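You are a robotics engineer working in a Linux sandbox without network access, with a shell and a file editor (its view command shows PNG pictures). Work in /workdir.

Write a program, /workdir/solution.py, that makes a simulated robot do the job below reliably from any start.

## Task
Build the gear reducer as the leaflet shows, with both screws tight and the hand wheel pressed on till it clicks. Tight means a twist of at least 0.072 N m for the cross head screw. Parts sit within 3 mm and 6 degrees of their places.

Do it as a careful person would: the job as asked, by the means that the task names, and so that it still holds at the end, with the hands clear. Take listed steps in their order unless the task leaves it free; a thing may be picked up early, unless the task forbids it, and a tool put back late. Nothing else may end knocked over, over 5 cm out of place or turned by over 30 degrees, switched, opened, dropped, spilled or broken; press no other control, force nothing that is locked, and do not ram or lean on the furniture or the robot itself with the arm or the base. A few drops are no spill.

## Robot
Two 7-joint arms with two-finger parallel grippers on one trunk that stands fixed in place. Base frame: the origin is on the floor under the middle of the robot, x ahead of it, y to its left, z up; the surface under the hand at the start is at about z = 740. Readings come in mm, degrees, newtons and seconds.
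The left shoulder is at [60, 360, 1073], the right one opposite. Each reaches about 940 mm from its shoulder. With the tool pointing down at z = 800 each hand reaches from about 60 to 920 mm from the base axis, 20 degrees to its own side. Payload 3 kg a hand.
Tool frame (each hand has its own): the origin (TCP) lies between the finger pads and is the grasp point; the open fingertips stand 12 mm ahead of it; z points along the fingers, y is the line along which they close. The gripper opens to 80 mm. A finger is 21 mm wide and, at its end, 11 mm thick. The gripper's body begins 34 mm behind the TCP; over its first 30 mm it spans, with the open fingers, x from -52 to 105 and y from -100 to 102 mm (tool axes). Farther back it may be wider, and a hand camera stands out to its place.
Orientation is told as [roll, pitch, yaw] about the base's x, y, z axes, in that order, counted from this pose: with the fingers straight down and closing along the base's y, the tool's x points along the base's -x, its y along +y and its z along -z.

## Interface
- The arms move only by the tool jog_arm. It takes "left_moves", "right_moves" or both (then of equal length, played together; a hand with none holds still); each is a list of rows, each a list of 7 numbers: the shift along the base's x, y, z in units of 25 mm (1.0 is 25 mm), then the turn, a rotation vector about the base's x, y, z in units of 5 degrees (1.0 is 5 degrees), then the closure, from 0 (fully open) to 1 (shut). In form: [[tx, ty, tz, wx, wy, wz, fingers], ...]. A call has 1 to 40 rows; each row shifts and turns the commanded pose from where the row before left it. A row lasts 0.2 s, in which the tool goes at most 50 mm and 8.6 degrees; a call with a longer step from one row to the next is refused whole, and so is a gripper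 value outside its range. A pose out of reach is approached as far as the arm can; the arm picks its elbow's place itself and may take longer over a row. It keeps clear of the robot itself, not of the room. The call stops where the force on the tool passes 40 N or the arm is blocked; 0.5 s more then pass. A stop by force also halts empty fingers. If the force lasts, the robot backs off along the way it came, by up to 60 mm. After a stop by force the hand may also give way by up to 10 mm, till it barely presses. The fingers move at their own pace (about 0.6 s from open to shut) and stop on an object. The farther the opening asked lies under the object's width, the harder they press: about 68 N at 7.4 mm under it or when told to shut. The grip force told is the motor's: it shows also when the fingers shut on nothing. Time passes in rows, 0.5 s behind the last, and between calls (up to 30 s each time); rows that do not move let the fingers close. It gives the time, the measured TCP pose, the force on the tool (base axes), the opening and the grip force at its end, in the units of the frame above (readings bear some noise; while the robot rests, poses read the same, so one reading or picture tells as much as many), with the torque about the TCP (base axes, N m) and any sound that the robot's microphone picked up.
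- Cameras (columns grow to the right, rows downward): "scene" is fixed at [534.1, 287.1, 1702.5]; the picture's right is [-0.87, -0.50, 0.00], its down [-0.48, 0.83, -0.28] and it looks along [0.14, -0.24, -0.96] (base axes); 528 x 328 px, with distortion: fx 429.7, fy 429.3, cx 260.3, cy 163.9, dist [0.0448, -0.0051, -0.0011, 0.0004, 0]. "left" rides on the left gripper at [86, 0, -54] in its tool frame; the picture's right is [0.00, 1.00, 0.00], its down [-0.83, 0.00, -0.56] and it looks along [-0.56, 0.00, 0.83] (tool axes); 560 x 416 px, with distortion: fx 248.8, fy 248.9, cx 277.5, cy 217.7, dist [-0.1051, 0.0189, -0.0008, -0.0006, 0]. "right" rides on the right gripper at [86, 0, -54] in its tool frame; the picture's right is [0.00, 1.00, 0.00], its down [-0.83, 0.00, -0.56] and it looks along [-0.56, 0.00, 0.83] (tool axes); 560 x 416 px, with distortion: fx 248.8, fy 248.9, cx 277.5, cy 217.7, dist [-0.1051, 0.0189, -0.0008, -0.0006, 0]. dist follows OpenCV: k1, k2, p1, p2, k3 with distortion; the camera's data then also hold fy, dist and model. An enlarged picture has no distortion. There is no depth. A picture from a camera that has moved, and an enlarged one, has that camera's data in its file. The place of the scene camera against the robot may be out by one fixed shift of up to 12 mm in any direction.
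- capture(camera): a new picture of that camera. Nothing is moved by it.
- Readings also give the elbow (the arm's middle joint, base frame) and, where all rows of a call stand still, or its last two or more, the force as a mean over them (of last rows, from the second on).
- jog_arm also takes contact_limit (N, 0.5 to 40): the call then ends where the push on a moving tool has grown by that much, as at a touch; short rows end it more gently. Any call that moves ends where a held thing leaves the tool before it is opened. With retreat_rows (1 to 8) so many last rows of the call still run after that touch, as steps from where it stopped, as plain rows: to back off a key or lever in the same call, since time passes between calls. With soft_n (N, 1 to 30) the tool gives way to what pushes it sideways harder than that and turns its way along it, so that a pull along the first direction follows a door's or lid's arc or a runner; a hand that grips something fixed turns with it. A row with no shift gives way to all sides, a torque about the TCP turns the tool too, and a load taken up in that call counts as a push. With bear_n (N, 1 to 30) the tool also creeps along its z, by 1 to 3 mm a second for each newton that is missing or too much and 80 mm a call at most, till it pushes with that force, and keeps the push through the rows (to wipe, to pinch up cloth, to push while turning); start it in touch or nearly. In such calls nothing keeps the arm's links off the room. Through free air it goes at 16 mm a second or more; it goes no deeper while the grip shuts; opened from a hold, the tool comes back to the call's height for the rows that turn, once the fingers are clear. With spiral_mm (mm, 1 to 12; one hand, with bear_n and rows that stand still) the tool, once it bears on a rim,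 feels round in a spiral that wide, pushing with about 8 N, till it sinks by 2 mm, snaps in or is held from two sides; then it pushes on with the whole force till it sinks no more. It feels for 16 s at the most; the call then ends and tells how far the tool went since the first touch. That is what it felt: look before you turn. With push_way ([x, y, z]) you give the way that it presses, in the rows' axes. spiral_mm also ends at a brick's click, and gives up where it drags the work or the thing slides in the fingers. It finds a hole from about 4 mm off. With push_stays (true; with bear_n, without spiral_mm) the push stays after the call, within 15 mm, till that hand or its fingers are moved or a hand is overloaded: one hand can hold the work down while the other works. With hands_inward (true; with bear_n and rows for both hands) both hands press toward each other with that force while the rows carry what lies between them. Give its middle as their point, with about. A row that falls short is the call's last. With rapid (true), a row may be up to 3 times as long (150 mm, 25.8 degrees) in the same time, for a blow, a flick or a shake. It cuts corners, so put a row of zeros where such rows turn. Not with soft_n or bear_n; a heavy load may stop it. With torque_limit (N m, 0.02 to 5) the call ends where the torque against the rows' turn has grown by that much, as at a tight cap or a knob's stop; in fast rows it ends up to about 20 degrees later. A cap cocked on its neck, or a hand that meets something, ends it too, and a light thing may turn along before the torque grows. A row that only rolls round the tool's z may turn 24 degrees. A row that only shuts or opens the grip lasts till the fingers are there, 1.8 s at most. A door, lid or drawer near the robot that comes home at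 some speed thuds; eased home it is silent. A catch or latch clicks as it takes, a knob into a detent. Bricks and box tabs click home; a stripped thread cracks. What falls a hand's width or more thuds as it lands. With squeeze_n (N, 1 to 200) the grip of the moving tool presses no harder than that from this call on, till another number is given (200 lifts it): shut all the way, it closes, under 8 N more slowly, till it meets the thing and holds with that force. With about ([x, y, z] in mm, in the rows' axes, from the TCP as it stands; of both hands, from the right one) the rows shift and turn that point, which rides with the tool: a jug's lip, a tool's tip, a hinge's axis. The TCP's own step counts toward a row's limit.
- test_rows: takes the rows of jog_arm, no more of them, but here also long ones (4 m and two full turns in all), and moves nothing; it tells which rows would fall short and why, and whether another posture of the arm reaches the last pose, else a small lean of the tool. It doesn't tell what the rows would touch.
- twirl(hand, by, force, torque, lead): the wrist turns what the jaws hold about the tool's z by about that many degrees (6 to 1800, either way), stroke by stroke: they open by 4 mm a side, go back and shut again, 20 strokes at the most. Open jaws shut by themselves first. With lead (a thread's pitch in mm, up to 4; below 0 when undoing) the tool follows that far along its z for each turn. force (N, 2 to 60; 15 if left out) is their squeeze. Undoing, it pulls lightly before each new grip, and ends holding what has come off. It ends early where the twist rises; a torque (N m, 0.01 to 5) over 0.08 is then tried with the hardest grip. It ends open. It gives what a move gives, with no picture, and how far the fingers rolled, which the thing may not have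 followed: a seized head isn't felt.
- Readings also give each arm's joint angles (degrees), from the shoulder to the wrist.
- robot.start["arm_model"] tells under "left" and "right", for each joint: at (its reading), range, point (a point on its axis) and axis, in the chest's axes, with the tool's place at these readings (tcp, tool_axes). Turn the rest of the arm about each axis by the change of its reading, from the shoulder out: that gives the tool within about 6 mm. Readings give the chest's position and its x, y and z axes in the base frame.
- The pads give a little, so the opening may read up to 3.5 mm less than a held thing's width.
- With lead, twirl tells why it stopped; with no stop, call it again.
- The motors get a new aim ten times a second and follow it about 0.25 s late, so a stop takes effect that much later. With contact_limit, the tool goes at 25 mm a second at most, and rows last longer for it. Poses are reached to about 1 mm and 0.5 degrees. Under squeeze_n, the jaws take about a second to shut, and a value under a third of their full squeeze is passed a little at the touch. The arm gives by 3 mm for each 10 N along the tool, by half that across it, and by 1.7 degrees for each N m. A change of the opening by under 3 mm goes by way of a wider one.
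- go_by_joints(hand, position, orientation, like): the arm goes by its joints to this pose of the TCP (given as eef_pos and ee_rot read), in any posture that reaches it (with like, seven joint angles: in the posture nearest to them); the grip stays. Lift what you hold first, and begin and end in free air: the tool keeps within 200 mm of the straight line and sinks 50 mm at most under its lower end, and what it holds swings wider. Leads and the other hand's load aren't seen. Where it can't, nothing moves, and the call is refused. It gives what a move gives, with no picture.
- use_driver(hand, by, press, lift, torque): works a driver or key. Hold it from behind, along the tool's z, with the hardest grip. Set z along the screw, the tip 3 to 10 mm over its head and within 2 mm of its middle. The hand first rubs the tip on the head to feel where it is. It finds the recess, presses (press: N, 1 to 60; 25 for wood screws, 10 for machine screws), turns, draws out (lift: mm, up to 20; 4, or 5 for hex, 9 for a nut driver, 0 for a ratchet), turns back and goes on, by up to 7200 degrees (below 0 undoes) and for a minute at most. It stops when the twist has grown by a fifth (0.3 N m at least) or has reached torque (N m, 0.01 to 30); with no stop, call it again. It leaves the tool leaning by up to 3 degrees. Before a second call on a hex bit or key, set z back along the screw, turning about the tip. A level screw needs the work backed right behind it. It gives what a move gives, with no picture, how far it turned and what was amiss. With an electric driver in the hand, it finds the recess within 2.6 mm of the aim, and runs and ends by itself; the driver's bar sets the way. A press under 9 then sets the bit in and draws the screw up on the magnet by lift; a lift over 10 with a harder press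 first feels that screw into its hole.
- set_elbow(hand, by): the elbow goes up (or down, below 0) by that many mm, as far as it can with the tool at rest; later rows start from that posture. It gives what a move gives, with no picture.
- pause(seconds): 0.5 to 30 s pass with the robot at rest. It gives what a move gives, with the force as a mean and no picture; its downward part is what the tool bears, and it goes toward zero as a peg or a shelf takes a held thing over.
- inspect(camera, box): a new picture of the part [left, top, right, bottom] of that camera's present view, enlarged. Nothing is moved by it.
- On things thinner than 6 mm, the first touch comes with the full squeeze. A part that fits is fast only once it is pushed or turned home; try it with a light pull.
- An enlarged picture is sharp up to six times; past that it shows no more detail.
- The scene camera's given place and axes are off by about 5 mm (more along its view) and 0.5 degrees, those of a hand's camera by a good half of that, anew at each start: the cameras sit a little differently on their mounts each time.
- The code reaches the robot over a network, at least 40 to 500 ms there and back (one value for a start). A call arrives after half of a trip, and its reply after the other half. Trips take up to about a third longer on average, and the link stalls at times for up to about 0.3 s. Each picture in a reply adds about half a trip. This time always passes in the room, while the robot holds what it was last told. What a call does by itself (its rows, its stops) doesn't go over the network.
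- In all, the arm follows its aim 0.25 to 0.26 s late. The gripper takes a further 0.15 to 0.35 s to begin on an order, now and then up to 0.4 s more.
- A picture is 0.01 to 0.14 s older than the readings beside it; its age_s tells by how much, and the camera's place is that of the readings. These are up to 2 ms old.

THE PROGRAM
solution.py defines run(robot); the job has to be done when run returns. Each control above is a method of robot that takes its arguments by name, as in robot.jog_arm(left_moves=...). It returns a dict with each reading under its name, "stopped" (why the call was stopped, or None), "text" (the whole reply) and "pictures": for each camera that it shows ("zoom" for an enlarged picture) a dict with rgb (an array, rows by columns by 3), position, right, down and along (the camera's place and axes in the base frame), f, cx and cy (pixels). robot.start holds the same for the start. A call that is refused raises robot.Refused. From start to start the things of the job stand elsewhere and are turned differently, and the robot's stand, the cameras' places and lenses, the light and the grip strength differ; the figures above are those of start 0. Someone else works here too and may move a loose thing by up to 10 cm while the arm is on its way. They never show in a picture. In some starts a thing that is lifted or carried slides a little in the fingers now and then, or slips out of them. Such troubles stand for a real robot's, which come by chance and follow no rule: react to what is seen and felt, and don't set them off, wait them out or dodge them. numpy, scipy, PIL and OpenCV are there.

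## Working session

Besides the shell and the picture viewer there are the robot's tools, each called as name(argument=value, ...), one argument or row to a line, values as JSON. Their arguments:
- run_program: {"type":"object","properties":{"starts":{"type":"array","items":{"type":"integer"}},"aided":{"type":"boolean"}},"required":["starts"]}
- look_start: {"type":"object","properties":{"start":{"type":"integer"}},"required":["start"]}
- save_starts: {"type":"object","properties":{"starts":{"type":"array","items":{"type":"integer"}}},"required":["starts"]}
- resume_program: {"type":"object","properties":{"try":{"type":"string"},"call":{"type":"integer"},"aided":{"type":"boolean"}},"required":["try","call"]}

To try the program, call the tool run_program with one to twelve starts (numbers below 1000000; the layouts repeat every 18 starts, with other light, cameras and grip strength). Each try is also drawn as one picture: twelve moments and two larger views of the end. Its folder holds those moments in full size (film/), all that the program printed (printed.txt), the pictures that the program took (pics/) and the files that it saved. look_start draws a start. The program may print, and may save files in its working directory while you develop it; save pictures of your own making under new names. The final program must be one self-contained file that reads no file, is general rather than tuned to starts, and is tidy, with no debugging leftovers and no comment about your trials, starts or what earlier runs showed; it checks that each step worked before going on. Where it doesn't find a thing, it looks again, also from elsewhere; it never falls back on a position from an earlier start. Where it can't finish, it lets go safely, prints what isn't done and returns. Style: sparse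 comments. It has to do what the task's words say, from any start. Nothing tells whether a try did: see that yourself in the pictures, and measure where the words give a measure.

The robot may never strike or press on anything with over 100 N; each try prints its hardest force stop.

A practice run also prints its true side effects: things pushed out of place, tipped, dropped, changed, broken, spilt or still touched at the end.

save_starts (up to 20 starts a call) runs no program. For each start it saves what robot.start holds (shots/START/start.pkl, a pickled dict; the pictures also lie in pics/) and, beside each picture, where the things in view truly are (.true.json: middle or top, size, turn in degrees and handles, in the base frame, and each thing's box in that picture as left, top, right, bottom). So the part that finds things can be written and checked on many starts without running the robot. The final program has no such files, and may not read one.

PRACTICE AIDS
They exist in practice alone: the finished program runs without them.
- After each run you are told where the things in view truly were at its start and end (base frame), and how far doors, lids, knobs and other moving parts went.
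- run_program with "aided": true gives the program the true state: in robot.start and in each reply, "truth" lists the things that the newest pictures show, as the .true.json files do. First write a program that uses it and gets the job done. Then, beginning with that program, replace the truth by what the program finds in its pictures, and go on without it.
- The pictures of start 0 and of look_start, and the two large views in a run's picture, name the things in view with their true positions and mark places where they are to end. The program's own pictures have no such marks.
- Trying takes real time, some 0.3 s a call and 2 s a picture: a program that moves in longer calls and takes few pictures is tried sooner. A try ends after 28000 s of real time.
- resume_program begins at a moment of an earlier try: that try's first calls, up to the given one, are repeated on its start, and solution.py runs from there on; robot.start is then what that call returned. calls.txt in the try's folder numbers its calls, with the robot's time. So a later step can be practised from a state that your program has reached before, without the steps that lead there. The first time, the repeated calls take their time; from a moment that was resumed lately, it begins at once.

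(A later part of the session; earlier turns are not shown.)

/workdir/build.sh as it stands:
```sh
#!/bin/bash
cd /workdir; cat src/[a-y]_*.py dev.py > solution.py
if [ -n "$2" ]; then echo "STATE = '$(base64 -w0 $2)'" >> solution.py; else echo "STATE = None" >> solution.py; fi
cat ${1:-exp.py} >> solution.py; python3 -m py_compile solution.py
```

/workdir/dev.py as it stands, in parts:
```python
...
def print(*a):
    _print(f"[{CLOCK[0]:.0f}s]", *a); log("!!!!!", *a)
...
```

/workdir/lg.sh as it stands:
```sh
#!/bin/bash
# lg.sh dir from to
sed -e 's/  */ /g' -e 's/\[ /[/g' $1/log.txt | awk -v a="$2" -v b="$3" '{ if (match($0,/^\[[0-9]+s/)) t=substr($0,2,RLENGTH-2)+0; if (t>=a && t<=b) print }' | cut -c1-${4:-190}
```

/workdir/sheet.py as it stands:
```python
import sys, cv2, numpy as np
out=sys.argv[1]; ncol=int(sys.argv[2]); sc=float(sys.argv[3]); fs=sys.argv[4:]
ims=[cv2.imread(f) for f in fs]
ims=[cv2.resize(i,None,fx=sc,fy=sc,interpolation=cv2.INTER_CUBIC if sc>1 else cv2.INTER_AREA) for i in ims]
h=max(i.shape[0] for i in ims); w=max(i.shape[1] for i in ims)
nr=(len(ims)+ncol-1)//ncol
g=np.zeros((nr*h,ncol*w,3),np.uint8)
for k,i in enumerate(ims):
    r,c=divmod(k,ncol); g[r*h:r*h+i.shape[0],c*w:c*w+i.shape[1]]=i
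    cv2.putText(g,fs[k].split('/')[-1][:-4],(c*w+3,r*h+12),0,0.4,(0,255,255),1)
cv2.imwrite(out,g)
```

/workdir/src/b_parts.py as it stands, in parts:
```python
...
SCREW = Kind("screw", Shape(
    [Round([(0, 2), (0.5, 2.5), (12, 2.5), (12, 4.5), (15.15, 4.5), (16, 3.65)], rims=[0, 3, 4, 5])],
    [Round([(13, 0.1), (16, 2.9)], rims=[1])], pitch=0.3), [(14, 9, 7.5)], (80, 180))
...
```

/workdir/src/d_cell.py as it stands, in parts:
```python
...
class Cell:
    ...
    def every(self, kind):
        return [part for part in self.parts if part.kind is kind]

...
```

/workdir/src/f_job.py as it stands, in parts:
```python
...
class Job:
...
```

View /workdir/pics/a.png

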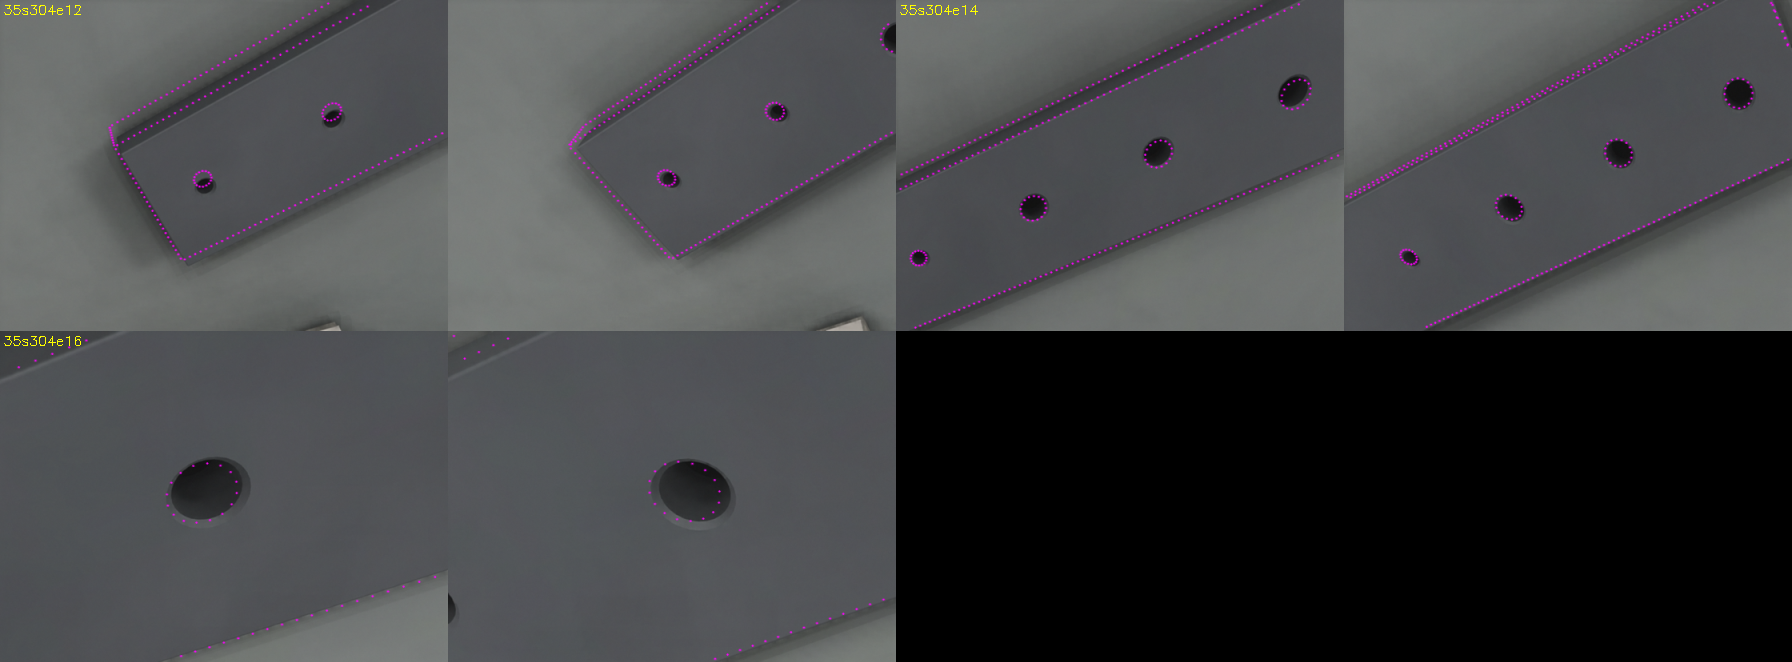

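```bash
cd /workdir && cat exp5.py; cat > exp6.py <<'E'

_run0 = _run
_steps = Job.steps
def steps(self):
    s = _steps(self)
    keep = [e for e in s if e[0].startswith("finding") or e[0] == "fitting the bridge"]
    one, other = self.cell.every(SCREW)
    return keep + [("placing one screw", self.build_in, one), ("tightening the other screw", self.tighten, other)]
Job.steps = steps
def _run(robot):
    seed = int(abs(robot.start["right_eef_pos"][0] * 1000 + robot.start["left_eef_pos"][1] * 37)) % 100003
    rng = np.random.default_rng(seed)
    DROPS.update({10: int(rng.integers(3, 22)), 11: int(rng.integers(5, 24)), 12: int(rng.integers(5, 24))})
    print("drops", DROPS)
    _run0(robot)
E
./build.sh exp6.py
```

```text
def _run(robot):
    import resource
    job = Job(robot); cell = job.cell; base = cell.base
    log({k: v for k, v in os.environ.items() if "THREAD" in k}, cv2.getNumThreads())
    job.persist(job.prepare)
    bridge = cell.every(BRIDGE)[0]; first, second = cell.every(SCREW)
    for p in (bridge, first, second): job.persist(job.build_in, p)
    job.persist(job.start_screw, first)
    job.persist(job.tighten, second)
    screw = second
    arm = max(cell.arms, key=lambda arm: min(arm.spare_reach(frame(screw.middle, DOWNWARD)), 60) + arm.pose[0, 3] / 100)
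    heading = arm.bearing(screw.pose) - 45 * arm.side + STROKE / 2
    def yaw():
        robot.capture(camera=arm.name)
        t = [t for t in TRUTH.get("now", []) if t["name"] == "cross head screw" and norm(np.subtract(t["centre"], screw.middle)[:2]) < 15]
        b = truth("reducer base")
        return (t[0]["yaw"], t[0]["centre"][2], b and b[0][1]) if t else None
    for squeeze, limits in ((20, (.04, .06, .08, .1, .12)), (35, (.08, .1, .12, .14, .17)), (50, (.1, .13, .16, .2, .24)), (200, (.1, .13, .16, .2, .25)), (200, (.2, .25, .3, .4, .5))):
        arm.closure = 1 - 15 / 80
        cell.travel(arm, frame(screw.middle + 46 * UP, tool_turn(heading)))
        job.eyes.sight(arm, carry(screw.local, 12 * UP), [screw])
        out = [f"before {yaw()}"]
        arm.go(frame(screw.middle + 24 * UP, tool_turn(heading)), pace=10)
        arm.touch(14, 3, 2); arm.move(raised(arm.pose, 1.8)); arm.shut(squeeze); arm.move(raised(arm.pose, -0.5))
        out.append(f"grip {arm.reading('grasp_force')} {arm.opening}")
        for limit in limits:
            h = tool_heading(arm.pose)
            arm.swivel(-45, 3, torque_limit=limit)
            st = arm.reply["stopped"] or ""
            out.append(f"\n    {limit}: {wrap(h - tool_heading(arm.pose)):.0f}{'*' if 'torque' in st else st[:30]} T {arm.reading('torque')[2]} o {arm.opening} {yaw()} {arm.heard}")
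        arm.open_to(15); arm.move(raised(arm.pose, 6), raised(arm.pose, 35), pace=15)
        print(squeeze, *out, f"\n    after {yaw()}")
    print("rss", resource.getrusage(0).ru_maxrss / 1024)
    job.finish()
```

run_program(
  starts=[306,307,308,309,310,311],
  aided=true,
)

```text
start 306: the program ran to its end; ended at 271 s after 71 calls; force stops 0; side effects: none; picture: runs/036_start306/film.png
truly, at the start (base frame, mm): reducer base middle [664.0, 53.0, 769.0], turned -68.0 degrees; flanged bush middle [776.0, 175.0, 748.0], turned -91.0 degrees; input shaft middle [786.0, 423.0, 783.0], turned -89.0 degrees; flanged bush middle [699.0, 258.0, 748.0], turned -72.0 degrees; short shaft middle [787.0, 380.0, 774.0], turned -89.0 degrees; flanged bush middle [722.0, 354.0, 748.0], turned -96.0 degrees; short shaft middle [788.0, 337.0, 774.0], turned -89.0 degrees; pinion gear middle [630.0, 214.0, 757.0], turned -68.0 degrees; double gear middle [627.0, 293.0, 757.0], turned -77.0 degrees; gear spacer middle [631.0, -163.0, 747.0], turned -53.0 degrees; output gear middle [597.0, -226.0, 751.0], turned -82.0 degrees; bearing bridge middle [799.0, -17.0, 758.0], turned -67.0 degrees; cross head screw middle [789.0, 294.0, 757.0], turned -89.0 degrees; cross head screw middle [790.0, 251.0, 757.0], turned -89.0 degrees; hand wheel middle [732.0, -154.0, 749.0], turned -80.0 degrees; bridge rest middle [799.0, -17.0, 747.0], turned -67.0 degrees
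truly, at the end (base frame, mm): reducer base middle [664.0, 53.0, 769.0], turned -68.0 degrees; flanged bush middle [776.0, 175.0, 748.0], turned -91.0 degrees; input shaft middle [786.0, 423.0, 783.0], turned -89.0 degrees; flanged bush middle [699.0, 258.0, 748.0], turned -72.0 degrees; short shaft middle [787.0, 380.0, 774.0], turned -89.0 degrees; flanged bush middle [722.0, 354.0, 748.0], turned -96.0 degrees; short shaft middle [788.0, 337.0, 774.0], turned -89.0 degrees; pinion gear middle [630.0, 214.0, 757.0], turned -68.0 degrees; double gear middle [627.0, 293.0, 757.0], turned -77.0 degrees; gear spacer middle [631.0, -163.0, 747.0], turned -53.0 degrees; output gear middle [597.0, -226.0, 751.0], turned -82.0 degrees; bearing bridge middle [623.0, 32.0, 744.0], turned -67.0 degrees; cross head screw middle [789.0, 294.0, 757.0], turned -89.0 degrees; cross head screw middle [790.0, 251.0, 757.0], turned -89.0 degrees; hand wheel middle [732.0, -154.0, 749.0], turned -80.0 degrees; cross screwdriver middle [786.0, -331.0, 755.0], turned -20.0 degrees
[0s] drops {10: 16, 11: 9, 12: 13}
[78s] SLIP bridge [611.1, 64.9, 865.8]
[78s] Trying again: the bridge slipped out of the fingers.
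[89s] Trying again: there is no way to take the bridge.
[127s] Trying again: there is no way to take the bridge.
[165s] Trying again: there is no way to take the bridge.
[200s] Trying again: there is no way to take the bridge.
[238s] Stopped, since there is no way to take the bridge. Not done: fitting the bridge, placing one screw, tightening the other screw.

start 307: the program ran to its end; ended at 655 s after 244 calls; force stops 0; side effects: none; picture: runs/036_start307/film.png
truly, at the start (base frame, mm): reducer base middle [708.0, 22.0, 769.0], turned -78.0 degrees; flanged bush middle [724.0, 213.0, 748.0], turned -91.0 degrees; input shaft middle [830.0, 387.0, 783.0], turned -68.0 degrees; flanged bush middle [743.0, 161.0, 748.0], turned -81.0 degrees; short shaft middle [846.0, 347.0, 774.0], turned -68.0 degrees; flanged bush middle [713.0, 277.0, 748.0], turned -104.0 degrees; short shaft middle [863.0, 307.0, 774.0], turned -68.0 degrees; pinion gear middle [574.0, 84.0, 757.0], turned -119.0 degrees; double gear middle [671.0, 350.0, 757.0], turned -95.0 degrees; gear spacer middle [578.0, -92.0, 747.0], turned -67.0 degrees; output gear middle [646.0, -205.0, 751.0], turned -117.0 degrees; bearing bridge middle [862.0, 38.0, 758.0], turned -103.0 degrees; cross head screw middle [879.0, 268.0, 757.0], turned -68.0 degrees; hand wheel middle [622.0, -45.0, 749.0], turned -75.0 degrees; cross screwdriver middle [829.0, -228.0, 755.0], turned -18.0 degrees; bridge rest middle [862.0, 38.0, 747.0], turned -103.0 degrees
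truly, at the end (base frame, mm): reducer base middle [708.0, 20.0, 769.0], turned -79.0 degrees; flanged bush middle [724.0, 213.0, 748.0], turned -91.0 degrees; input shaft middle [830.0, 387.0, 783.0], turned -68.0 degrees; flanged bush middle [743.0, 161.0, 748.0], turned -81.0 degrees; short shaft middle [846.0, 347.0, 774.0], turned -68.0 degrees; flanged bush middle [713.0, 277.0, 748.0], turned -104.0 degrees; short shaft middle [863.0, 307.0, 774.0], turned -68.0 degrees; pinion gear middle [574.0, 84.0, 757.0], turned -119.0 degrees; double gear middle [671.0, 350.0, 757.0], turned -95.0 degrees; gear spacer middle [578.0, -92.0, 747.0], turned -67.0 degrees; output gear middle [646.0, -205.0, 751.0], turned -117.0 degrees; bearing bridge middle [709.0, 20.0, 803.0], turned -79.0 degrees; cross head screw middle [693.0, 99.0, 806.0], turned -49.0 degrees; cross head screw middle [723.0, -59.0, 803.0], turned -129.0 degrees; hand wheel middle [622.0, -45.0, 749.0], turned -75.0 degrees
[0s] drops {10: 21, 11: 11, 12: 10}
[80s] Trying again: there is no way to take the bridge.
[138s] Trying again: there is no way to take the bridge.
[210s] SLIP bridge [726.8, -358.0, 907.8]
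[210s] Trying again: the bridge slipped out of the fingers.
[318s] SLIP screw [827.2, 220.9, 869.4]
[318s] Trying again: the screw slipped out of the fingers.
[401s] SLIP screw [871.8, 190.5, 858.6]
[401s] Trying again: the screw slipped out of the fingers.
[648s] The reducer is built.

start 308: the program ran to its end; ended at 406 s after 134 calls; force stops 0; side effects: none; picture: runs/036_start308/film.png
truly, at the start (base frame, mm): reducer base middle [653.0, 52.0, 769.0], turned -69.0 degrees; flanged bush middle [867.0, 102.0, 748.0], turned -91.0 degrees; input shaft middle [781.0, 325.0, 783.0], turned -89.0 degrees; flanged bush middle [855.0, 218.0, 748.0], turned -123.0 degrees; short shaft middle [782.0, 282.0, 774.0], turned -89.0 degrees; flanged bush middle [602.0, 365.0, 748.0], turned -69.0 degrees; short shaft middle [782.0, 239.0, 774.0], turned -89.0 degrees; pinion gear middle [662.0, 241.0, 757.0], turned -84.0 degrees; double gear middle [612.0, 305.0, 757.0], turned -88.0 degrees; gear spacer middle [656.0, -151.0, 747.0], turned -77.0 degrees; output gear middle [589.0, -187.0, 751.0], turned -95.0 degrees; bearing bridge middle [848.0, -44.0, 758.0], turned -93.0 degrees; cross head screw middle [782.0, 196.0, 757.0], turned -89.0 degrees; cross head screw middle [783.0, 153.0, 757.0], turned -89.0 degrees; hand wheel middle [708.0, -164.0, 749.0], turned -55.0 degrees; bridge rest middle [848.0, -44.0, 747.0], turned -93.0 degrees
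truly, at the end (base frame, mm): reducer base middle [653.0, 52.0, 769.0], turned -69.0 degrees; flanged bush middle [867.0, 102.0, 748.0], turned -91.0 degrees; input shaft middle [781.0, 325.0, 783.0], turned -89.0 degrees; flanged bush middle [855.0, 218.0, 748.0], turned -123.0 degrees; short shaft middle [782.0, 282.0, 774.0], turned -89.0 degrees; flanged bush middle [602.0, 365.0, 748.0], turned -69.0 degrees; short shaft middle [782.0, 239.0, 774.0], turned -89.0 degrees; pinion gear middle [662.0, 241.0, 757.0], turned -84.0 degrees; double gear middle [612.0, 305.0, 757.0], turned -88.0 degrees; gear spacer middle [656.0, -151.0, 747.0], turned -77.0 degrees; output gear middle [589.0, -187.0, 751.0], turned -95.0 degrees; bearing bridge middle [655.0, 52.0, 803.0], turned -69.0 degrees; cross head screw middle [678.0, 160.0, 743.0], turned -157.0 degrees; cross head screw middle [783.0, 153.0, 757.0], turned -89.0 degrees; hand wheel middle [708.0, -164.0, 749.0], turned -55.0 degrees
[0s] drops {10: 19, 11: 14, 12: 6}
[97s] SLIP bridge [718.8, -429.3, 858.9]
[97s] Trying again: the bridge slipped out of the fingers.
[197s] SLIP screw [672.4, 147.4, 858.1]
[197s] Trying again: the screw slipped out of the fingers.
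[230s] Trying again: there is no way to take the screw.
[272s] Trying again: there is no way to take the screw.
[313s] Trying again: there is no way to take the screw.
[354s] Trying again: there is no way to take the screw.
[394s] Stopped, since there is no way to take the screw. Not done: placing one screw, tightening the other screw.

start 309: the program ran to its end; ended at 810 s after 244 calls; force stops 0; side effects: none; picture: runs/036_start309/film.png
truly, at the start (base frame, mm): reducer base middle [697.0, 61.0, 769.0], turned -88.0 degrees; flanged bush middle [744.0, 208.0, 748.0], turned -100.0 degrees; input shaft middle [822.0, 394.0, 783.0], turned -94.0 degrees; flanged bush middle [727.0, 254.0, 748.0], turned -101.0 degrees; short shaft middle [819.0, 351.0, 774.0], turned -94.0 degrees; flanged bush middle [731.0, 341.0, 748.0], turned -54.0 degrees; short shaft middle [816.0, 308.0, 774.0], turned -94.0 degrees; pinion gear middle [597.0, 223.0, 757.0], turned -115.0 degrees; double gear middle [646.0, 295.0, 757.0], turned -100.0 degrees; gear spacer middle [761.0, -152.0, 747.0], turned -106.0 degrees; output gear middle [593.0, -151.0, 751.0], turned -112.0 degrees; bearing bridge middle [819.0, 42.0, 758.0], turned -85.0 degrees; cross head screw middle [813.0, 265.0, 757.0], turned -94.0 degrees; cross head screw middle [809.0, 222.0, 757.0], turned -94.0 degrees; hand wheel middle [681.0, -194.0, 749.0], turned -76.0 degrees; cross screwdriver middle [672.0, -347.0, 755.0], turned -23.0 degrees
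truly, at the end (base frame, mm): reducer base middle [696.0, 62.0, 769.0], turned -88.0 degrees; flanged bush middle [744.0, 208.0, 748.0], turned -100.0 degrees; input shaft middle [822.0, 394.0, 783.0], turned -94.0 degrees; flanged bush middle [727.0, 254.0, 748.0], turned -101.0 degrees; short shaft middle [819.0, 351.0, 774.0], turned -94.0 degrees; flanged bush middle [731.0, 341.0, 748.0], turned -54.0 degrees; short shaft middle [816.0, 308.0, 774.0], turned -94.0 degrees; pinion gear middle [597.0, 223.0, 757.0], turned -115.0 degrees; double gear middle [646.0, 295.0, 757.0], turned -100.0 degrees; gear spacer middle [761.0, -152.0, 747.0], turned -106.0 degrees; output gear middle [593.0, -151.0, 751.0], turned -112.0 degrees; bearing bridge middle [695.0, 61.0, 803.0], turned -88.0 degrees; cross head screw middle [693.0, 142.0, 806.0], turned -158.0 degrees; cross head screw middle [704.0, -10.0, 815.0], turned -117.0 degrees; hand wheel middle [681.0, -194.0, 749.0], turned -76.0 degrees; cross screwdriver middle [672.0, -347.0, 755.0], turned -23.0 degrees
[0s] drops {10: 15, 11: 5, 12: 18}
[84s] SLIP bridge [666.2, 95.6, 891.9]
[84s] Trying again: the bridge slipped out of the fingers.
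[186s] SLIP screw [813.4, 265.3, 819.7]
[186s] Trying again: the screw slipped out of the fingers.
[238s] Trying again: the screw is not where it was.
[368s] SLIP screw [703.0, -13.2, 855.5]
[368s] Trying again: the screw slipped out of the fingers.
[599s] Trying again: there is no way to take the screw.
[639s] Trying again: there is no way to take the screw.
[704s] Trying again: there is no way to take the screw.
[754s] Trying again: there is no way to take the screw.
[800s] Stopped, since there is no way to take the screw. Not done: tightening the other screw.

start 310: the program ran to its end; ended at 539 s after 210 calls; force stops 0; side effects: none; picture: runs/036_start310/film.png
truly, at the start (base frame, mm): reducer base middle [706.0, 31.0, 769.0], turned -87.0 degrees; flanged bush middle [702.0, 178.0, 748.0], turned -97.0 degrees; input shaft middle [798.0, 402.0, 783.0], turned -80.0 degrees; flanged bush middle [701.0, 269.0, 748.0], turned -64.0 degrees; short shaft middle [806.0, 359.0, 774.0], turned -80.0 degrees; flanged bush middle [732.0, 332.0, 748.0], turned -88.0 degrees; short shaft middle [813.0, 317.0, 774.0], turned -80.0 degrees; pinion gear middle [564.0, 116.0, 757.0], turned -88.0 degrees; double gear middle [579.0, 207.0, 757.0], turned -97.0 degrees; gear spacer middle [759.0, -101.0, 747.0], turned -118.0 degrees; output gear middle [587.0, -153.0, 751.0], turned -90.0 degrees; bearing bridge middle [808.0, 67.0, 758.0], turned -95.0 degrees; hand wheel middle [832.0, -105.0, 749.0], turned -95.0 degrees; shaft holder middle [813.0, 318.0, 748.0], turned -80.0 degrees; cross screwdriver middle [698.0, -334.0, 755.0], turned -27.0 degrees
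truly, at the end (base frame, mm): reducer base middle [707.0, 31.0, 769.0], turned -89.0 degrees; flanged bush middle [702.0, 178.0, 748.0], turned -97.0 degrees; input shaft middle [798.0, 402.0, 783.0], turned -80.0 degrees; flanged bush middle [701.0, 269.0, 748.0], turned -64.0 degrees; short shaft middle [806.0, 360.0, 774.0], turned -80.0 degrees; flanged bush middle [732.0, 332.0, 748.0], turned -88.0 degrees; short shaft middle [814.0, 317.0, 774.0], turned -80.0 degrees; pinion gear middle [564.0, 116.0, 757.0], turned -88.0 degrees; double gear middle [579.0, 207.0, 757.0], turned -97.0 degrees; gear spacer middle [759.0, -101.0, 747.0], turned -118.0 degrees; output gear middle [587.0, -153.0, 751.0], turned -90.0 degrees; bearing bridge middle [707.0, 30.0, 803.0], turned -89.0 degrees; cross head screw middle [706.0, 111.0, 806.0], turned -104.0 degrees; cross head screw middle [709.0, -49.0, 803.0], turned -31.0 degrees; hand wheel middle [832.0, -105.0, 749.0], turned -95.0 degrees; cross screwdriver middle [698.0, -334.0, 755.0], turned -27.0 degrees
[0s] drops {10: 3, 11: 22, 12: 10}
[74s] SLIP bridge [811.3, 103.5, 802.6]
[74s] Trying again: the bridge slipped out of the fingers.
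[174s] SLIP screw [701.2, 109.5, 846.3]
[174s] Trying again: the screw slipped out of the fingers.
[245s] SLIP screw [812.2, 192.3, 857.1]
[245s] Trying again: the screw slipped out of the fingers.
[532s] The reducer is built.

start 311: the program ran to its end; ended at 371 s after 99 calls; force stops 0; side effects: none; picture: runs/036_start311/film.png
truly, at the start (base frame, mm): reducer base middle [658.0, 81.0, 769.0], turned -61.0 degrees; flanged bush middle [686.0, 245.0, 748.0], turned -112.0 degrees; input shaft middle [845.0, 404.0, 783.0], turned -94.0 degrees; flanged bush middle [758.0, 241.0, 748.0], turned -75.0 degrees; short shaft middle [842.0, 361.0, 774.0], turned -94.0 degrees; flanged bush middle [721.0, 341.0, 748.0], turned -80.0 degrees; short shaft middle [839.0, 318.0, 774.0], turned -94.0 degrees; pinion gear middle [580.0, 215.0, 757.0], turned -67.0 degrees; double gear middle [628.0, 315.0, 757.0], turned -78.0 degrees; gear spacer middle [679.0, -83.0, 747.0], turned -99.0 degrees; output gear middle [669.0, -207.0, 751.0], turned -89.0 degrees; bearing bridge middle [805.0, 81.0, 758.0], turned -98.0 degrees; hand wheel middle [733.0, -139.0, 749.0], turned -127.0 degrees; cross screwdriver middle [683.0, -337.0, 755.0], turned -29.0 degrees
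truly, at the end (base frame, mm): reducer base middle [658.0, 81.0, 769.0], turned -61.0 degrees; flanged bush middle [686.0, 245.0, 748.0], turned -112.0 degrees; input shaft middle [845.0, 404.0, 783.0], turned -94.0 degrees; flanged bush middle [758.0, 241.0, 748.0], turned -75.0 degrees; short shaft middle [842.0, 361.0, 774.0], turned -94.0 degrees; flanged bush middle [721.0, 341.0, 748.0], turned -80.0 degrees; short shaft middle [839.0, 318.0, 774.0], turned -94.0 degrees; pinion gear middle [580.0, 215.0, 757.0], turned -67.0 degrees; double gear middle [628.0, 315.0, 757.0], turned -78.0 degrees; gear spacer middle [679.0, -83.0, 747.0], turned -99.0 degrees; output gear middle [669.0, -207.0, 751.0], turned -89.0 degrees; bearing bridge middle [718.0, 74.0, 744.0], turned -64.0 degrees; cross head screw middle [836.0, 275.0, 757.0], turned -94.0 degrees; cross head screw middle [833.0, 232.0, 757.0], turned -94.0 degrees; hand wheel middle [733.0, -139.0, 749.0], turned -127.0 degrees; cross screwdriver middle [683.0, -337.0, 755.0], turned -29.0 degrees
[0s] drops {10: 7, 11: 14, 12: 12}
[68s] Trying again: the bridge slipped out of the fingers.
[69s] SLIP bridge [807.0, 80.8, 787.9]
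[69s] Trying again: the left hand did not get where it was sent.
[126s] SLIP bridge [805.1, 80.7, 790.6]
[126s] Trying again: the bridge slipped out of the fingers.
[180s] SLIP bridge [613.1, 56.8, 845.1]
[180s] Trying again: the bridge slipped out of the fingers.
[190s] Trying again: there is no way to take the bridge.
[227s] Trying again: there is no way to take the bridge.
[264s] Trying again: there is no way to take the bridge.
[301s] Trying again: there is no way to take the bridge.
[338s] Stopped, since there is no way to take the bridge. Not done: fitting the bridge, placing one screw, tightening the other screw.
```

```bash
cd /workdir; for s in 306 308 309 311; do grep "examine" runs/036_start$s/log.txt | tail -1 | cut -c1-150; done; f=""; for s in 306 308 309 311; do n=$(grep "examine" runs/036_start$s/log.txt | tail -2 | awk '{print $3}'); for k in $n; do f="$f runs/036_start$s/$k.jpg"; done; done; python3 sheet.py pics/a.png 4 0.8 $f; ./lg.sh runs/036_start307 30 210 170 | grep -v "suspect\|identify" | head -50
```

```text
[238s #68] n027 examine 4 bridge 0.65 [624.01  32.11 740.96] 2.02
[394s #129] n047 examine 10 screw 0.57 [677.66 159.76 743.74] 80.00
[800s #238] n090 examine 29 screw 0.46 [920.55  57.21 781.74] 70.25
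[338s #96] n032 examine 6 bridge 0.62 [717.11  74.08 744.49] 1.92
[43s #26] ===== fitting the bridge
[80s #29] n014 locate bridge 0.90 [-0.59 0.4 1.63 0.36 -0.1 -0.31]
!!!!! Trying again: there is no way to take the bridge.
[98s #37] made out bridge [(3.26, 0.72, 0), (2.11, 0.47, 1), (1.81, 0.4, 1), (1.55, 0.35, 79)]
[98s #37] n015 examine 0 bridge 0.72 [863.52 38.13 758.21] 0.16
[98s #37] n016 examine 0 bridge 0.72 [863.52 38.13 758.21] 0.16
 truth [([862.0, 38.0, 758.0], -103.0, 0)]
[138s #40] n017 locate bridge 0.89 [-1.92 0.53 -0.82 0.44 -0.11 -0.19]
!!!!! Trying again: there is no way to take the bridge.
[154s #48] made out bridge [(3.18, 0.7, 1), (1.1, 0.29, 42)]
[154s #48] n018 examine 1 bridge 0.70 [862.83 36.76 759.75] 0.60
[154s #48] n019 examine 1 bridge 0.70 [862.83 36.76 759.75] 0.60
 truth [([862.0, 38.0, 758.0], -103.0, 0)]
[193s #51] n020 locate bridge 0.90 [-0.34 1.81 -1.02 0.53 -0.24 0. ]
[194s #52] pick bridge right 77.67 [31.16 -8.53 0. ] 3.35 [-67.84 0. 48.39] 4.00 0.49
[199s #55] gripped 25.40 [0.4 0.8 -0.5] -0.41
[200s #57] n021 in hand bridge 0.86 [-2.97 0.34 2.67 0.05 0.22 -0.51]
[200s #57] set down 8.19 [660.03 -404.21 744.72] 3.00
 at [726.8, -358.0, 907.8] [-2.3, -29.7, 95.0] F [-0.6, -0.4, 0.0] T [-0.02, 0.01, -0.01] 0.0
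!!!!! Trying again: the bridge slipped out of the fingers.
```

View /workdir/pics/a.png

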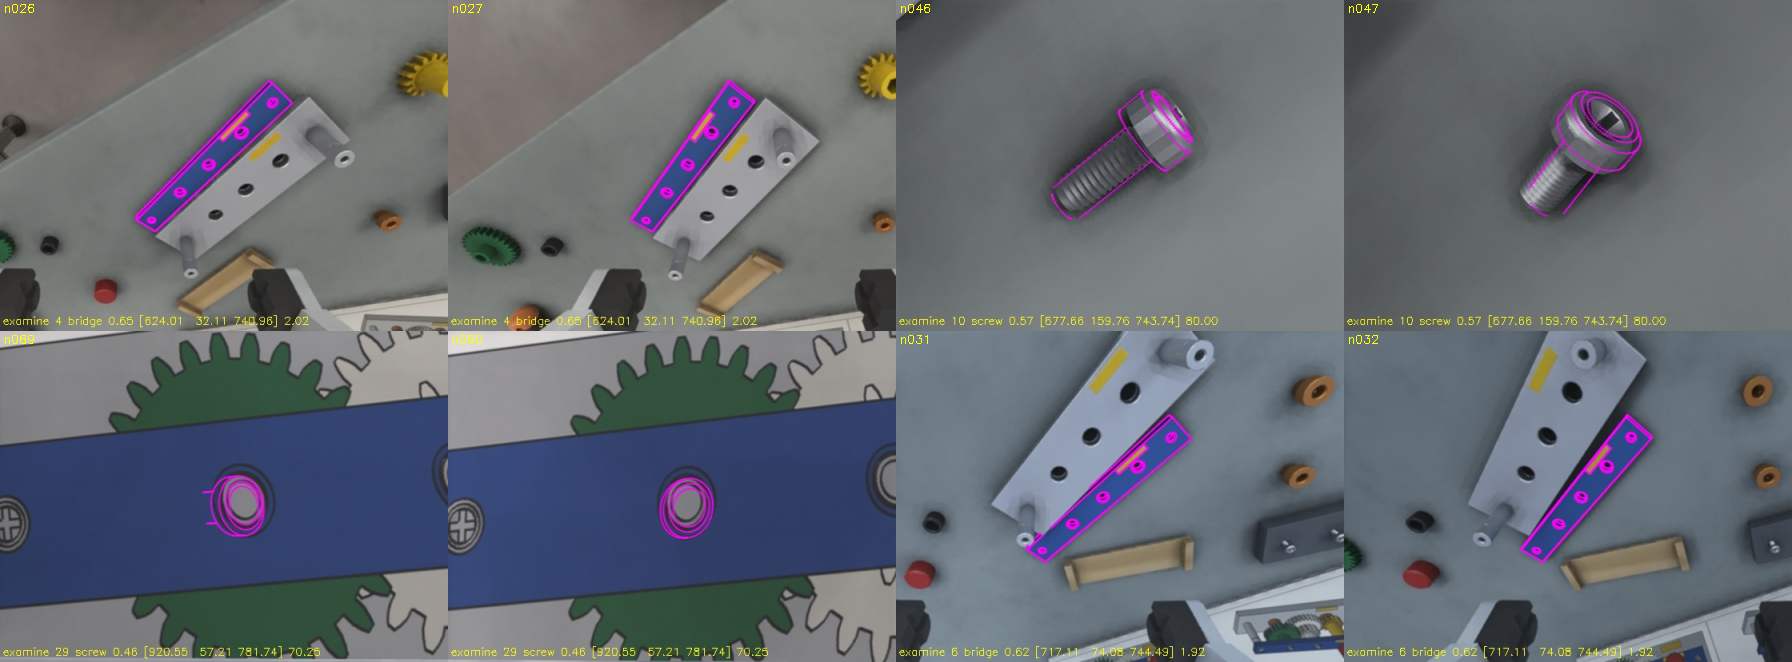

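```bash
cd /workdir && grep -h "pick bridge" runs/0{2,3}*_start1/log.txt runs/*start109/log.txt 2>/dev/null | cut -c1-150; echo; for d in runs/03[35]*; do echo -n "$d: "; grep -h "pick bridge" $d/log.txt | head -1 | cut -c1-130; done; cat t13.py; ./lg.sh runs/036_start309 368 600 150 | grep -v "suspect\|identify" | head -60
```

```text
[114s #26]  pick bridge left 39.23 -102.76 [ -5.41 -23.16   0.  ] 7.78 [-18.   -0.    9.5] 4.00
[99s #27]  pick bridge right 37.34 78.66 [ 30.52 -10.27   0.  ] 5.82 [-67.84   0.    48.39] 4.00 0.14
[664s #225]  pick bridge right 4.84 101.87 [ 0. -0.  0.] 189.95 [0. 0. 9.] 4.00 0.00

runs/033_start200: [92s #34]  pick bridge right 87.19 [ 7.65 -6.37  0.  ] 7.64 [-79.22  -0.    15.13] 4.00 0.04
runs/033_start201: [969s #217]  pick bridge left -84.95 [-15.66  -3.42   0.  ] 13.05 [-19.23   0.    14.51] 4.00 0.10
runs/033_start202: [532s #225]  pick bridge left -94.67 [-16.05   1.35   0.  ] 16.96 [-34.61   0.    18.92] 4.00 0.11
runs/033_start203: [933s #221]  pick bridge left -98.15 [-0.02 -0.    0.  ] 4.72 [0.  0.  7.5] 4.00 0.02
runs/033_start204: runs/033_start205: [81s #32]  pick bridge left -85.82 [-15.26  -7.24   0.  ] 4.73 [-76.9   -0.    26.05] 4.00 0.19
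runs/033_start206: [996s #242]  pick bridge right 110.60 [-0.25 -0.06  0.  ] 5.22 [0. 0. 4.] 4.00 0.26
runs/033_start207: [923s #225]  pick bridge left -67.52 [-7.29 -3.01  0.  ] 14.33 [0.  0.  7.5] 4.00 0.12
runs/033_start208: [787s #213]  pick bridge left -65.02 [-29.27 -13.65   0.  ] 4.32 [-16.96   0.    16.6 ] 4.00 0.30
runs/033_start209: [1003s #241]  pick bridge right 69.87 [ 7.33 -2.67  0.  ] 16.80 [0.  0.  7.5] 4.00 0.20
runs/033_start210: [68s #28]  pick bridge left -87.07 [-15.56  -4.86   0.  ] 3.06 [-76.9   -0.    26.05] 4.00 0.18
runs/033_start211: [952s #230]  pick bridge left -66.51 [0.24 0.13 0.  ] 13.74 [-36.   0.   9.] 4.00 0.27
runs/035_start300: [74s #28]  pick bridge left -86.94 [-7.58 -6.4   0.  ] 3.92 [-79.22   0.    18.63] 4.00 0.07
runs/035_start301: [493s #220]  pick bridge left -66.46 [-0.02 -0.    0.  ] 14.89 [-36.   0.   9.] 4.00 0.02
runs/035_start302: [84s #33]  pick bridge right 77.66 [23.41 -5.08  0.  ] 6.80 [-73.08   0.    40.04] 4.00 0.05
runs/035_start303: [79s #28]  pick bridge left -91.01 [-8.04 -7.9   0.  ] 3.55 [-19.81   0.     6.78] 4.00 0.05
runs/035_start304: [79s #29]  pick bridge right 72.59 [23.19 -7.22  0.  ] 8.50 [-73.08   0.    40.04] 4.00 0.30
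runs/035_start305: [493s #236]  pick bridge left -92.53 [-8.39 -1.65  0.  ] 7.17 [-79.22  -0.    15.13] 4.00 0.31
from sv import *
import solution as M
from solution import *
import time
class FA:
    loaded=False; part=None
    def __init__(s,vd): s.v=mkview(M,vd); s.pose=vd['tool']; s.opening=vd['opening']
    def look(s,*a): return s.v
class R: start=pickle.load(open('/workdir/shots/0/start.pkl','rb')); Refused=KeyError
def setup(d,ks=None):
    job=Job(R); c=job.cell
    for t in d['truth']:
        K=NAMES.get(t['name']); P=frame([*t['centre'][:2],t['foot_top_z'][0]],t['yaw'])
        if K is INPUT_SHAFT: c.holder.local=P@frame([86,0,-4])
        if K is BRIDGE: c.parts.append(Part(REST,raised(P,-14)))
        for p in c.every(K):
            if p.local is None: p.local=P; break
    for k in range(len(d['views'])): job.eyes.chart(Overview(FA(d['views'][k])))
    return job
def rp(hold): return Rotation.from_matrix(hold[:3,:3]@DOWNWARD).as_euler("xyz",degrees=True)[:2].round()
def fake(job,out,loud=12):
    c=job.cell
    def pick(part,rough=False,arms=None):
        cost,arm,hold,grip=c.plan(part,rough,arms)
        if arm is None: raise Trouble(part.kind.name+' NONE')
        if cost>loud or rough: out.append(f'{"SHIFT " if rough else ""}{part.kind.name} {cost:.0f}{arm.name[0]} rp{rp(hold)} pad{carry(inv(hold),grip.point)[[0,2]].round(1)} sp{arm.spare_reach(part.pose@hold):.0f}')
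        arm.pose=part.pose@hold; part.forget(); arm.part,arm.hold,arm.grip=part,hold,grip
        return arm
    def travel(arm,goal): arm.pose=goal
    def lower(arm):
        p=arm.part; g=raised(arm.pose,-8)@inv(arm.hold); t=lean_of(g); rest=p.kind.rests[np.abs(p.kind.rests-t).argmin()]
        out.append(f'->{g[:2,3].round()} t{t:.0f}')
        if rest==80 and p.kind is BUSH: rest=90
        ax=np.cross(UP,g[:3,2]); g[:3,:3]=rot(ax/max(norm(ax),1e-9)*(rest-t))@g[:3,:3]
        p.local=settled(p.kind,raised(g,-30)); p.handy=True; arm.part=None
    def build_in(part):
        arm=job.fetch(part); arm.part=None
        part.host,part.local=c.base,part.seat.local
    job.pick=pick; job.lower=lower; c.travel=travel; job.eyes.in_hand=lambda a:True
    job.build_in=build_in; job.turn_screw=lambda s,n:(True,0); job.prepare=lambda:0
def dry(job):
    out=[]; fake(job,out)
    try:
        for n,st,*a in job.steps(): st(*a)
    except Trouble as t: out.append('!!!! '+str(t))
    return out
if __name__=='__main__':
  M.note=lambda *a,**k:0
  for n,(s,d) in enumerate(all_surveys(M)):
    if n%2!=int(sys.argv[1]): continue
    job=setup(d); t0=time.time()
    out=dry(job)
    M._print(s,s%18,f'{time.time()-t0:.0f}s','; '.join(out),flush=True)
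[385s #135] loose screw [(0.42, array([706., -6., 810.]), 80), (0.35, array([704., -10., 814.]), 0)]
[385s #135] made out screw [(1.62, 0.46, 19), (1.28, 0.35, 49), (1.0, 0.28, 161)]
[385s #135] n045 examine 7 screw 0.42 [706.46 -5.71 810.04] 80.00
[385s #135] n046 examine 7 screw 0.42 [706.46 -5.71 810.04] 80.00
 truth [([704.0, -10.0, 815.0], -117.0, 0)]
[418s #139] loose screw [(0.4, array([706., -5., 810.]), 80), (0.31, array([706., -15., 810.]), 80)]
[418s #139] made out screw []
[418s #139] n047 examine 8 screw 0.40 [705.96 -5.21 810.04] 80.00
[418s #139] n048 examine 8 screw 0.40 [705.96 -5.21 810.04] 80.00
 truth [([704.0, -10.0, 815.0], -117.0, 0)]
[426s #143] loose screw [(0.35, array([706., -5., 810.]), 80), (0.27, array([707., -15., 810.]), 80)]
[426s #143] made out screw [(1.22, 0.35, 2), (1.06, 0.3, 30)]
[426s #143] n049 examine 9 screw 0.35 [705.81 -10.31 813.03] 2.30
[426s #143] n050 examine 9 screw 0.35 [705.81 -10.31 813.03] 2.30
 truth [([704.0, -10.0, 815.0], -117.0, 0)]
[435s #147] loose screw [(0.33, array([707., -15., 810.]), 80), (0.33, array([706., -6., 810.]), 80)]
[435s #147] made out screw [(1.04, 0.29, 40)]
[435s #147] n051 examine 10 screw 0.33 [706.86 -15.04 810.04] 80.00
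[435s #147] n052 examine 10 screw 0.33 [706.86 -15.04 810.04] 80.00
 truth [([704.0, -10.0, 815.0], -117.0, 0)]
[445s #151] loose screw [(0.35, array([706., -5., 810.]), 80), (0.27, array([707., -14., 810.]), 80)]
[445s #151] made out screw [(1.22, 0.35, 153)]
[445s #151] n053 examine 11 screw 0.35 [703.73 -12.74 822.39] 152.75
[445s #151] n054 examine 11 screw 0.35 [703.73 -12.74 822.39] 152.75
 truth [([704.0, -10.0, 815.0], -117.0, 0)]
[455s #155] loose screw [(0.1, array([736., -16., 748.]), 0), (0.05, array([740., -20., 744.]), 80)]
[455s #155] made out screw []
[455s #155] n055 examine 12 screw - [747.9 -9.11 755. ]
[455s #155] n056 examine 12 screw - [747.9 -9.11 755. ]
 truth [([704.0, -10.0, 815.0], -117.0, 0)]
[482s #161] loose screw [(0.22, array([704., -11., 814.]), 180), (0.15, array([704., -6., 810.]), 80)]
[482s #161] made out screw [(1.37, 0.49, 155), (1.16, 0.43, 142)]
[482s #161] n057 examine 13 screw 0.49 [696.66 26.83 813.38] 155.29
[482s #161] n058 examine 13 screw 0.49 [696.66 26.83 813.38] 155.29
 truth [([704.0, -10.0, 815.0], -117.0, 0)]
[504s #165] loose screw [(0.13, array([690., 24., 810.]), 80), (0.12, array([690., 25., 810.]), 80)]
[504s #165] made out screw []
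[504s #165] n059 examine 14 screw - [696.66 26.83 813.38]
[504s #165] n060 examine 14 screw - [696.66 26.83 813.38]
 truth [([704.0, -10.0, 815.0], -117.0, 0)]
[514s #169] loose screw [(0.15, array([690., 25., 810.]), 80), (0.14, array([690., 24., 810.]), 80)]
[514s #169] made out screw []
[514s #169] n061 examine 15 screw - [696.37 21.68 813.31]
[514s #169] n062 examine 15 screw - [696.37 21.68 813.31]
 truth [([704.0, -10.0, 815.0], -117.0, 0)]
[533s #174] loose screw [(0.06, array([687., 117., 810.]), 80), (0.06, array([687., 117., 810.]), 80)]
[533s #174] made out screw []
[533s #174] n063 examine 16 screw - [709.1 155.11 755. ]
[533s #174] n064 examine 16 screw - [709.1 155.11 755. ]
 truth [([693.0, 142.0, 806.0], -158.0, 0)]
[563s #178] loose screw [(0.12, array([843., 51., 744.]), 80), (0.11, array([843., 50., 744.]), 80)]
[563s #178] made out screw [(2.03, 0.55, 27), (1.81, 0.52, 132), (1.78, 0.49, 55), (1.55, 0.43, 53)]
[563s #178] n065 examine 17 screw 0.55 [916.45 58.01 774.87] 26.80
[563s #178] n066 examine 17 screw 0.55 [916.45 58.01 774.87] 26.80
 truth []
[590s #182] loose screw [(0.04, array([926., 56., 744.]), 80), (0.03, array([926., 63., 744.]), 80)]
[590s #182] made out screw [(1.33, 0.36, 32), (1.28, 0.35, 44)]
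[590s #182] n067 examine 18 screw 0.36 [917.04 57.92 777.3 ] 32.15
[590s #182] n068 examine 18 screw 0.36 [917.04 57.92 777.3 ] 32.15
 truth []
```

```bash
cd /workdir && python3 sheet.py pics/a.png 4 0.8 runs/036_start309/n04[5-8].jpg; grep -h "short\|reach" runs/03[3-6]*/log.txt | grep "<" | cut -c1-200 | sed 's/#[0-9]*//' | sort | uniq -c | sort -rn | head; ls t*.py | tr '\n' ' '; ls *.pkl
```

```text
t1.py t10.py t11.py t12.py t13.py t14.py t15.py t16.py t17.py t18.py t19.py t2.py t20.py t21.py t22.py t23.py t24.py t25.py t26.py t27.py t27a.py t28.py t29.py t3.py t30.py t31.py t32.py t33.py t34.py t35.py t36.py t37.py t38.py t39.py t4.py t40.py t41.py t42.py t43.py t44.py t45.py t5.py t6.py t7.py t8.py t9.py tab.py he.pkl
oracle.pkl
```

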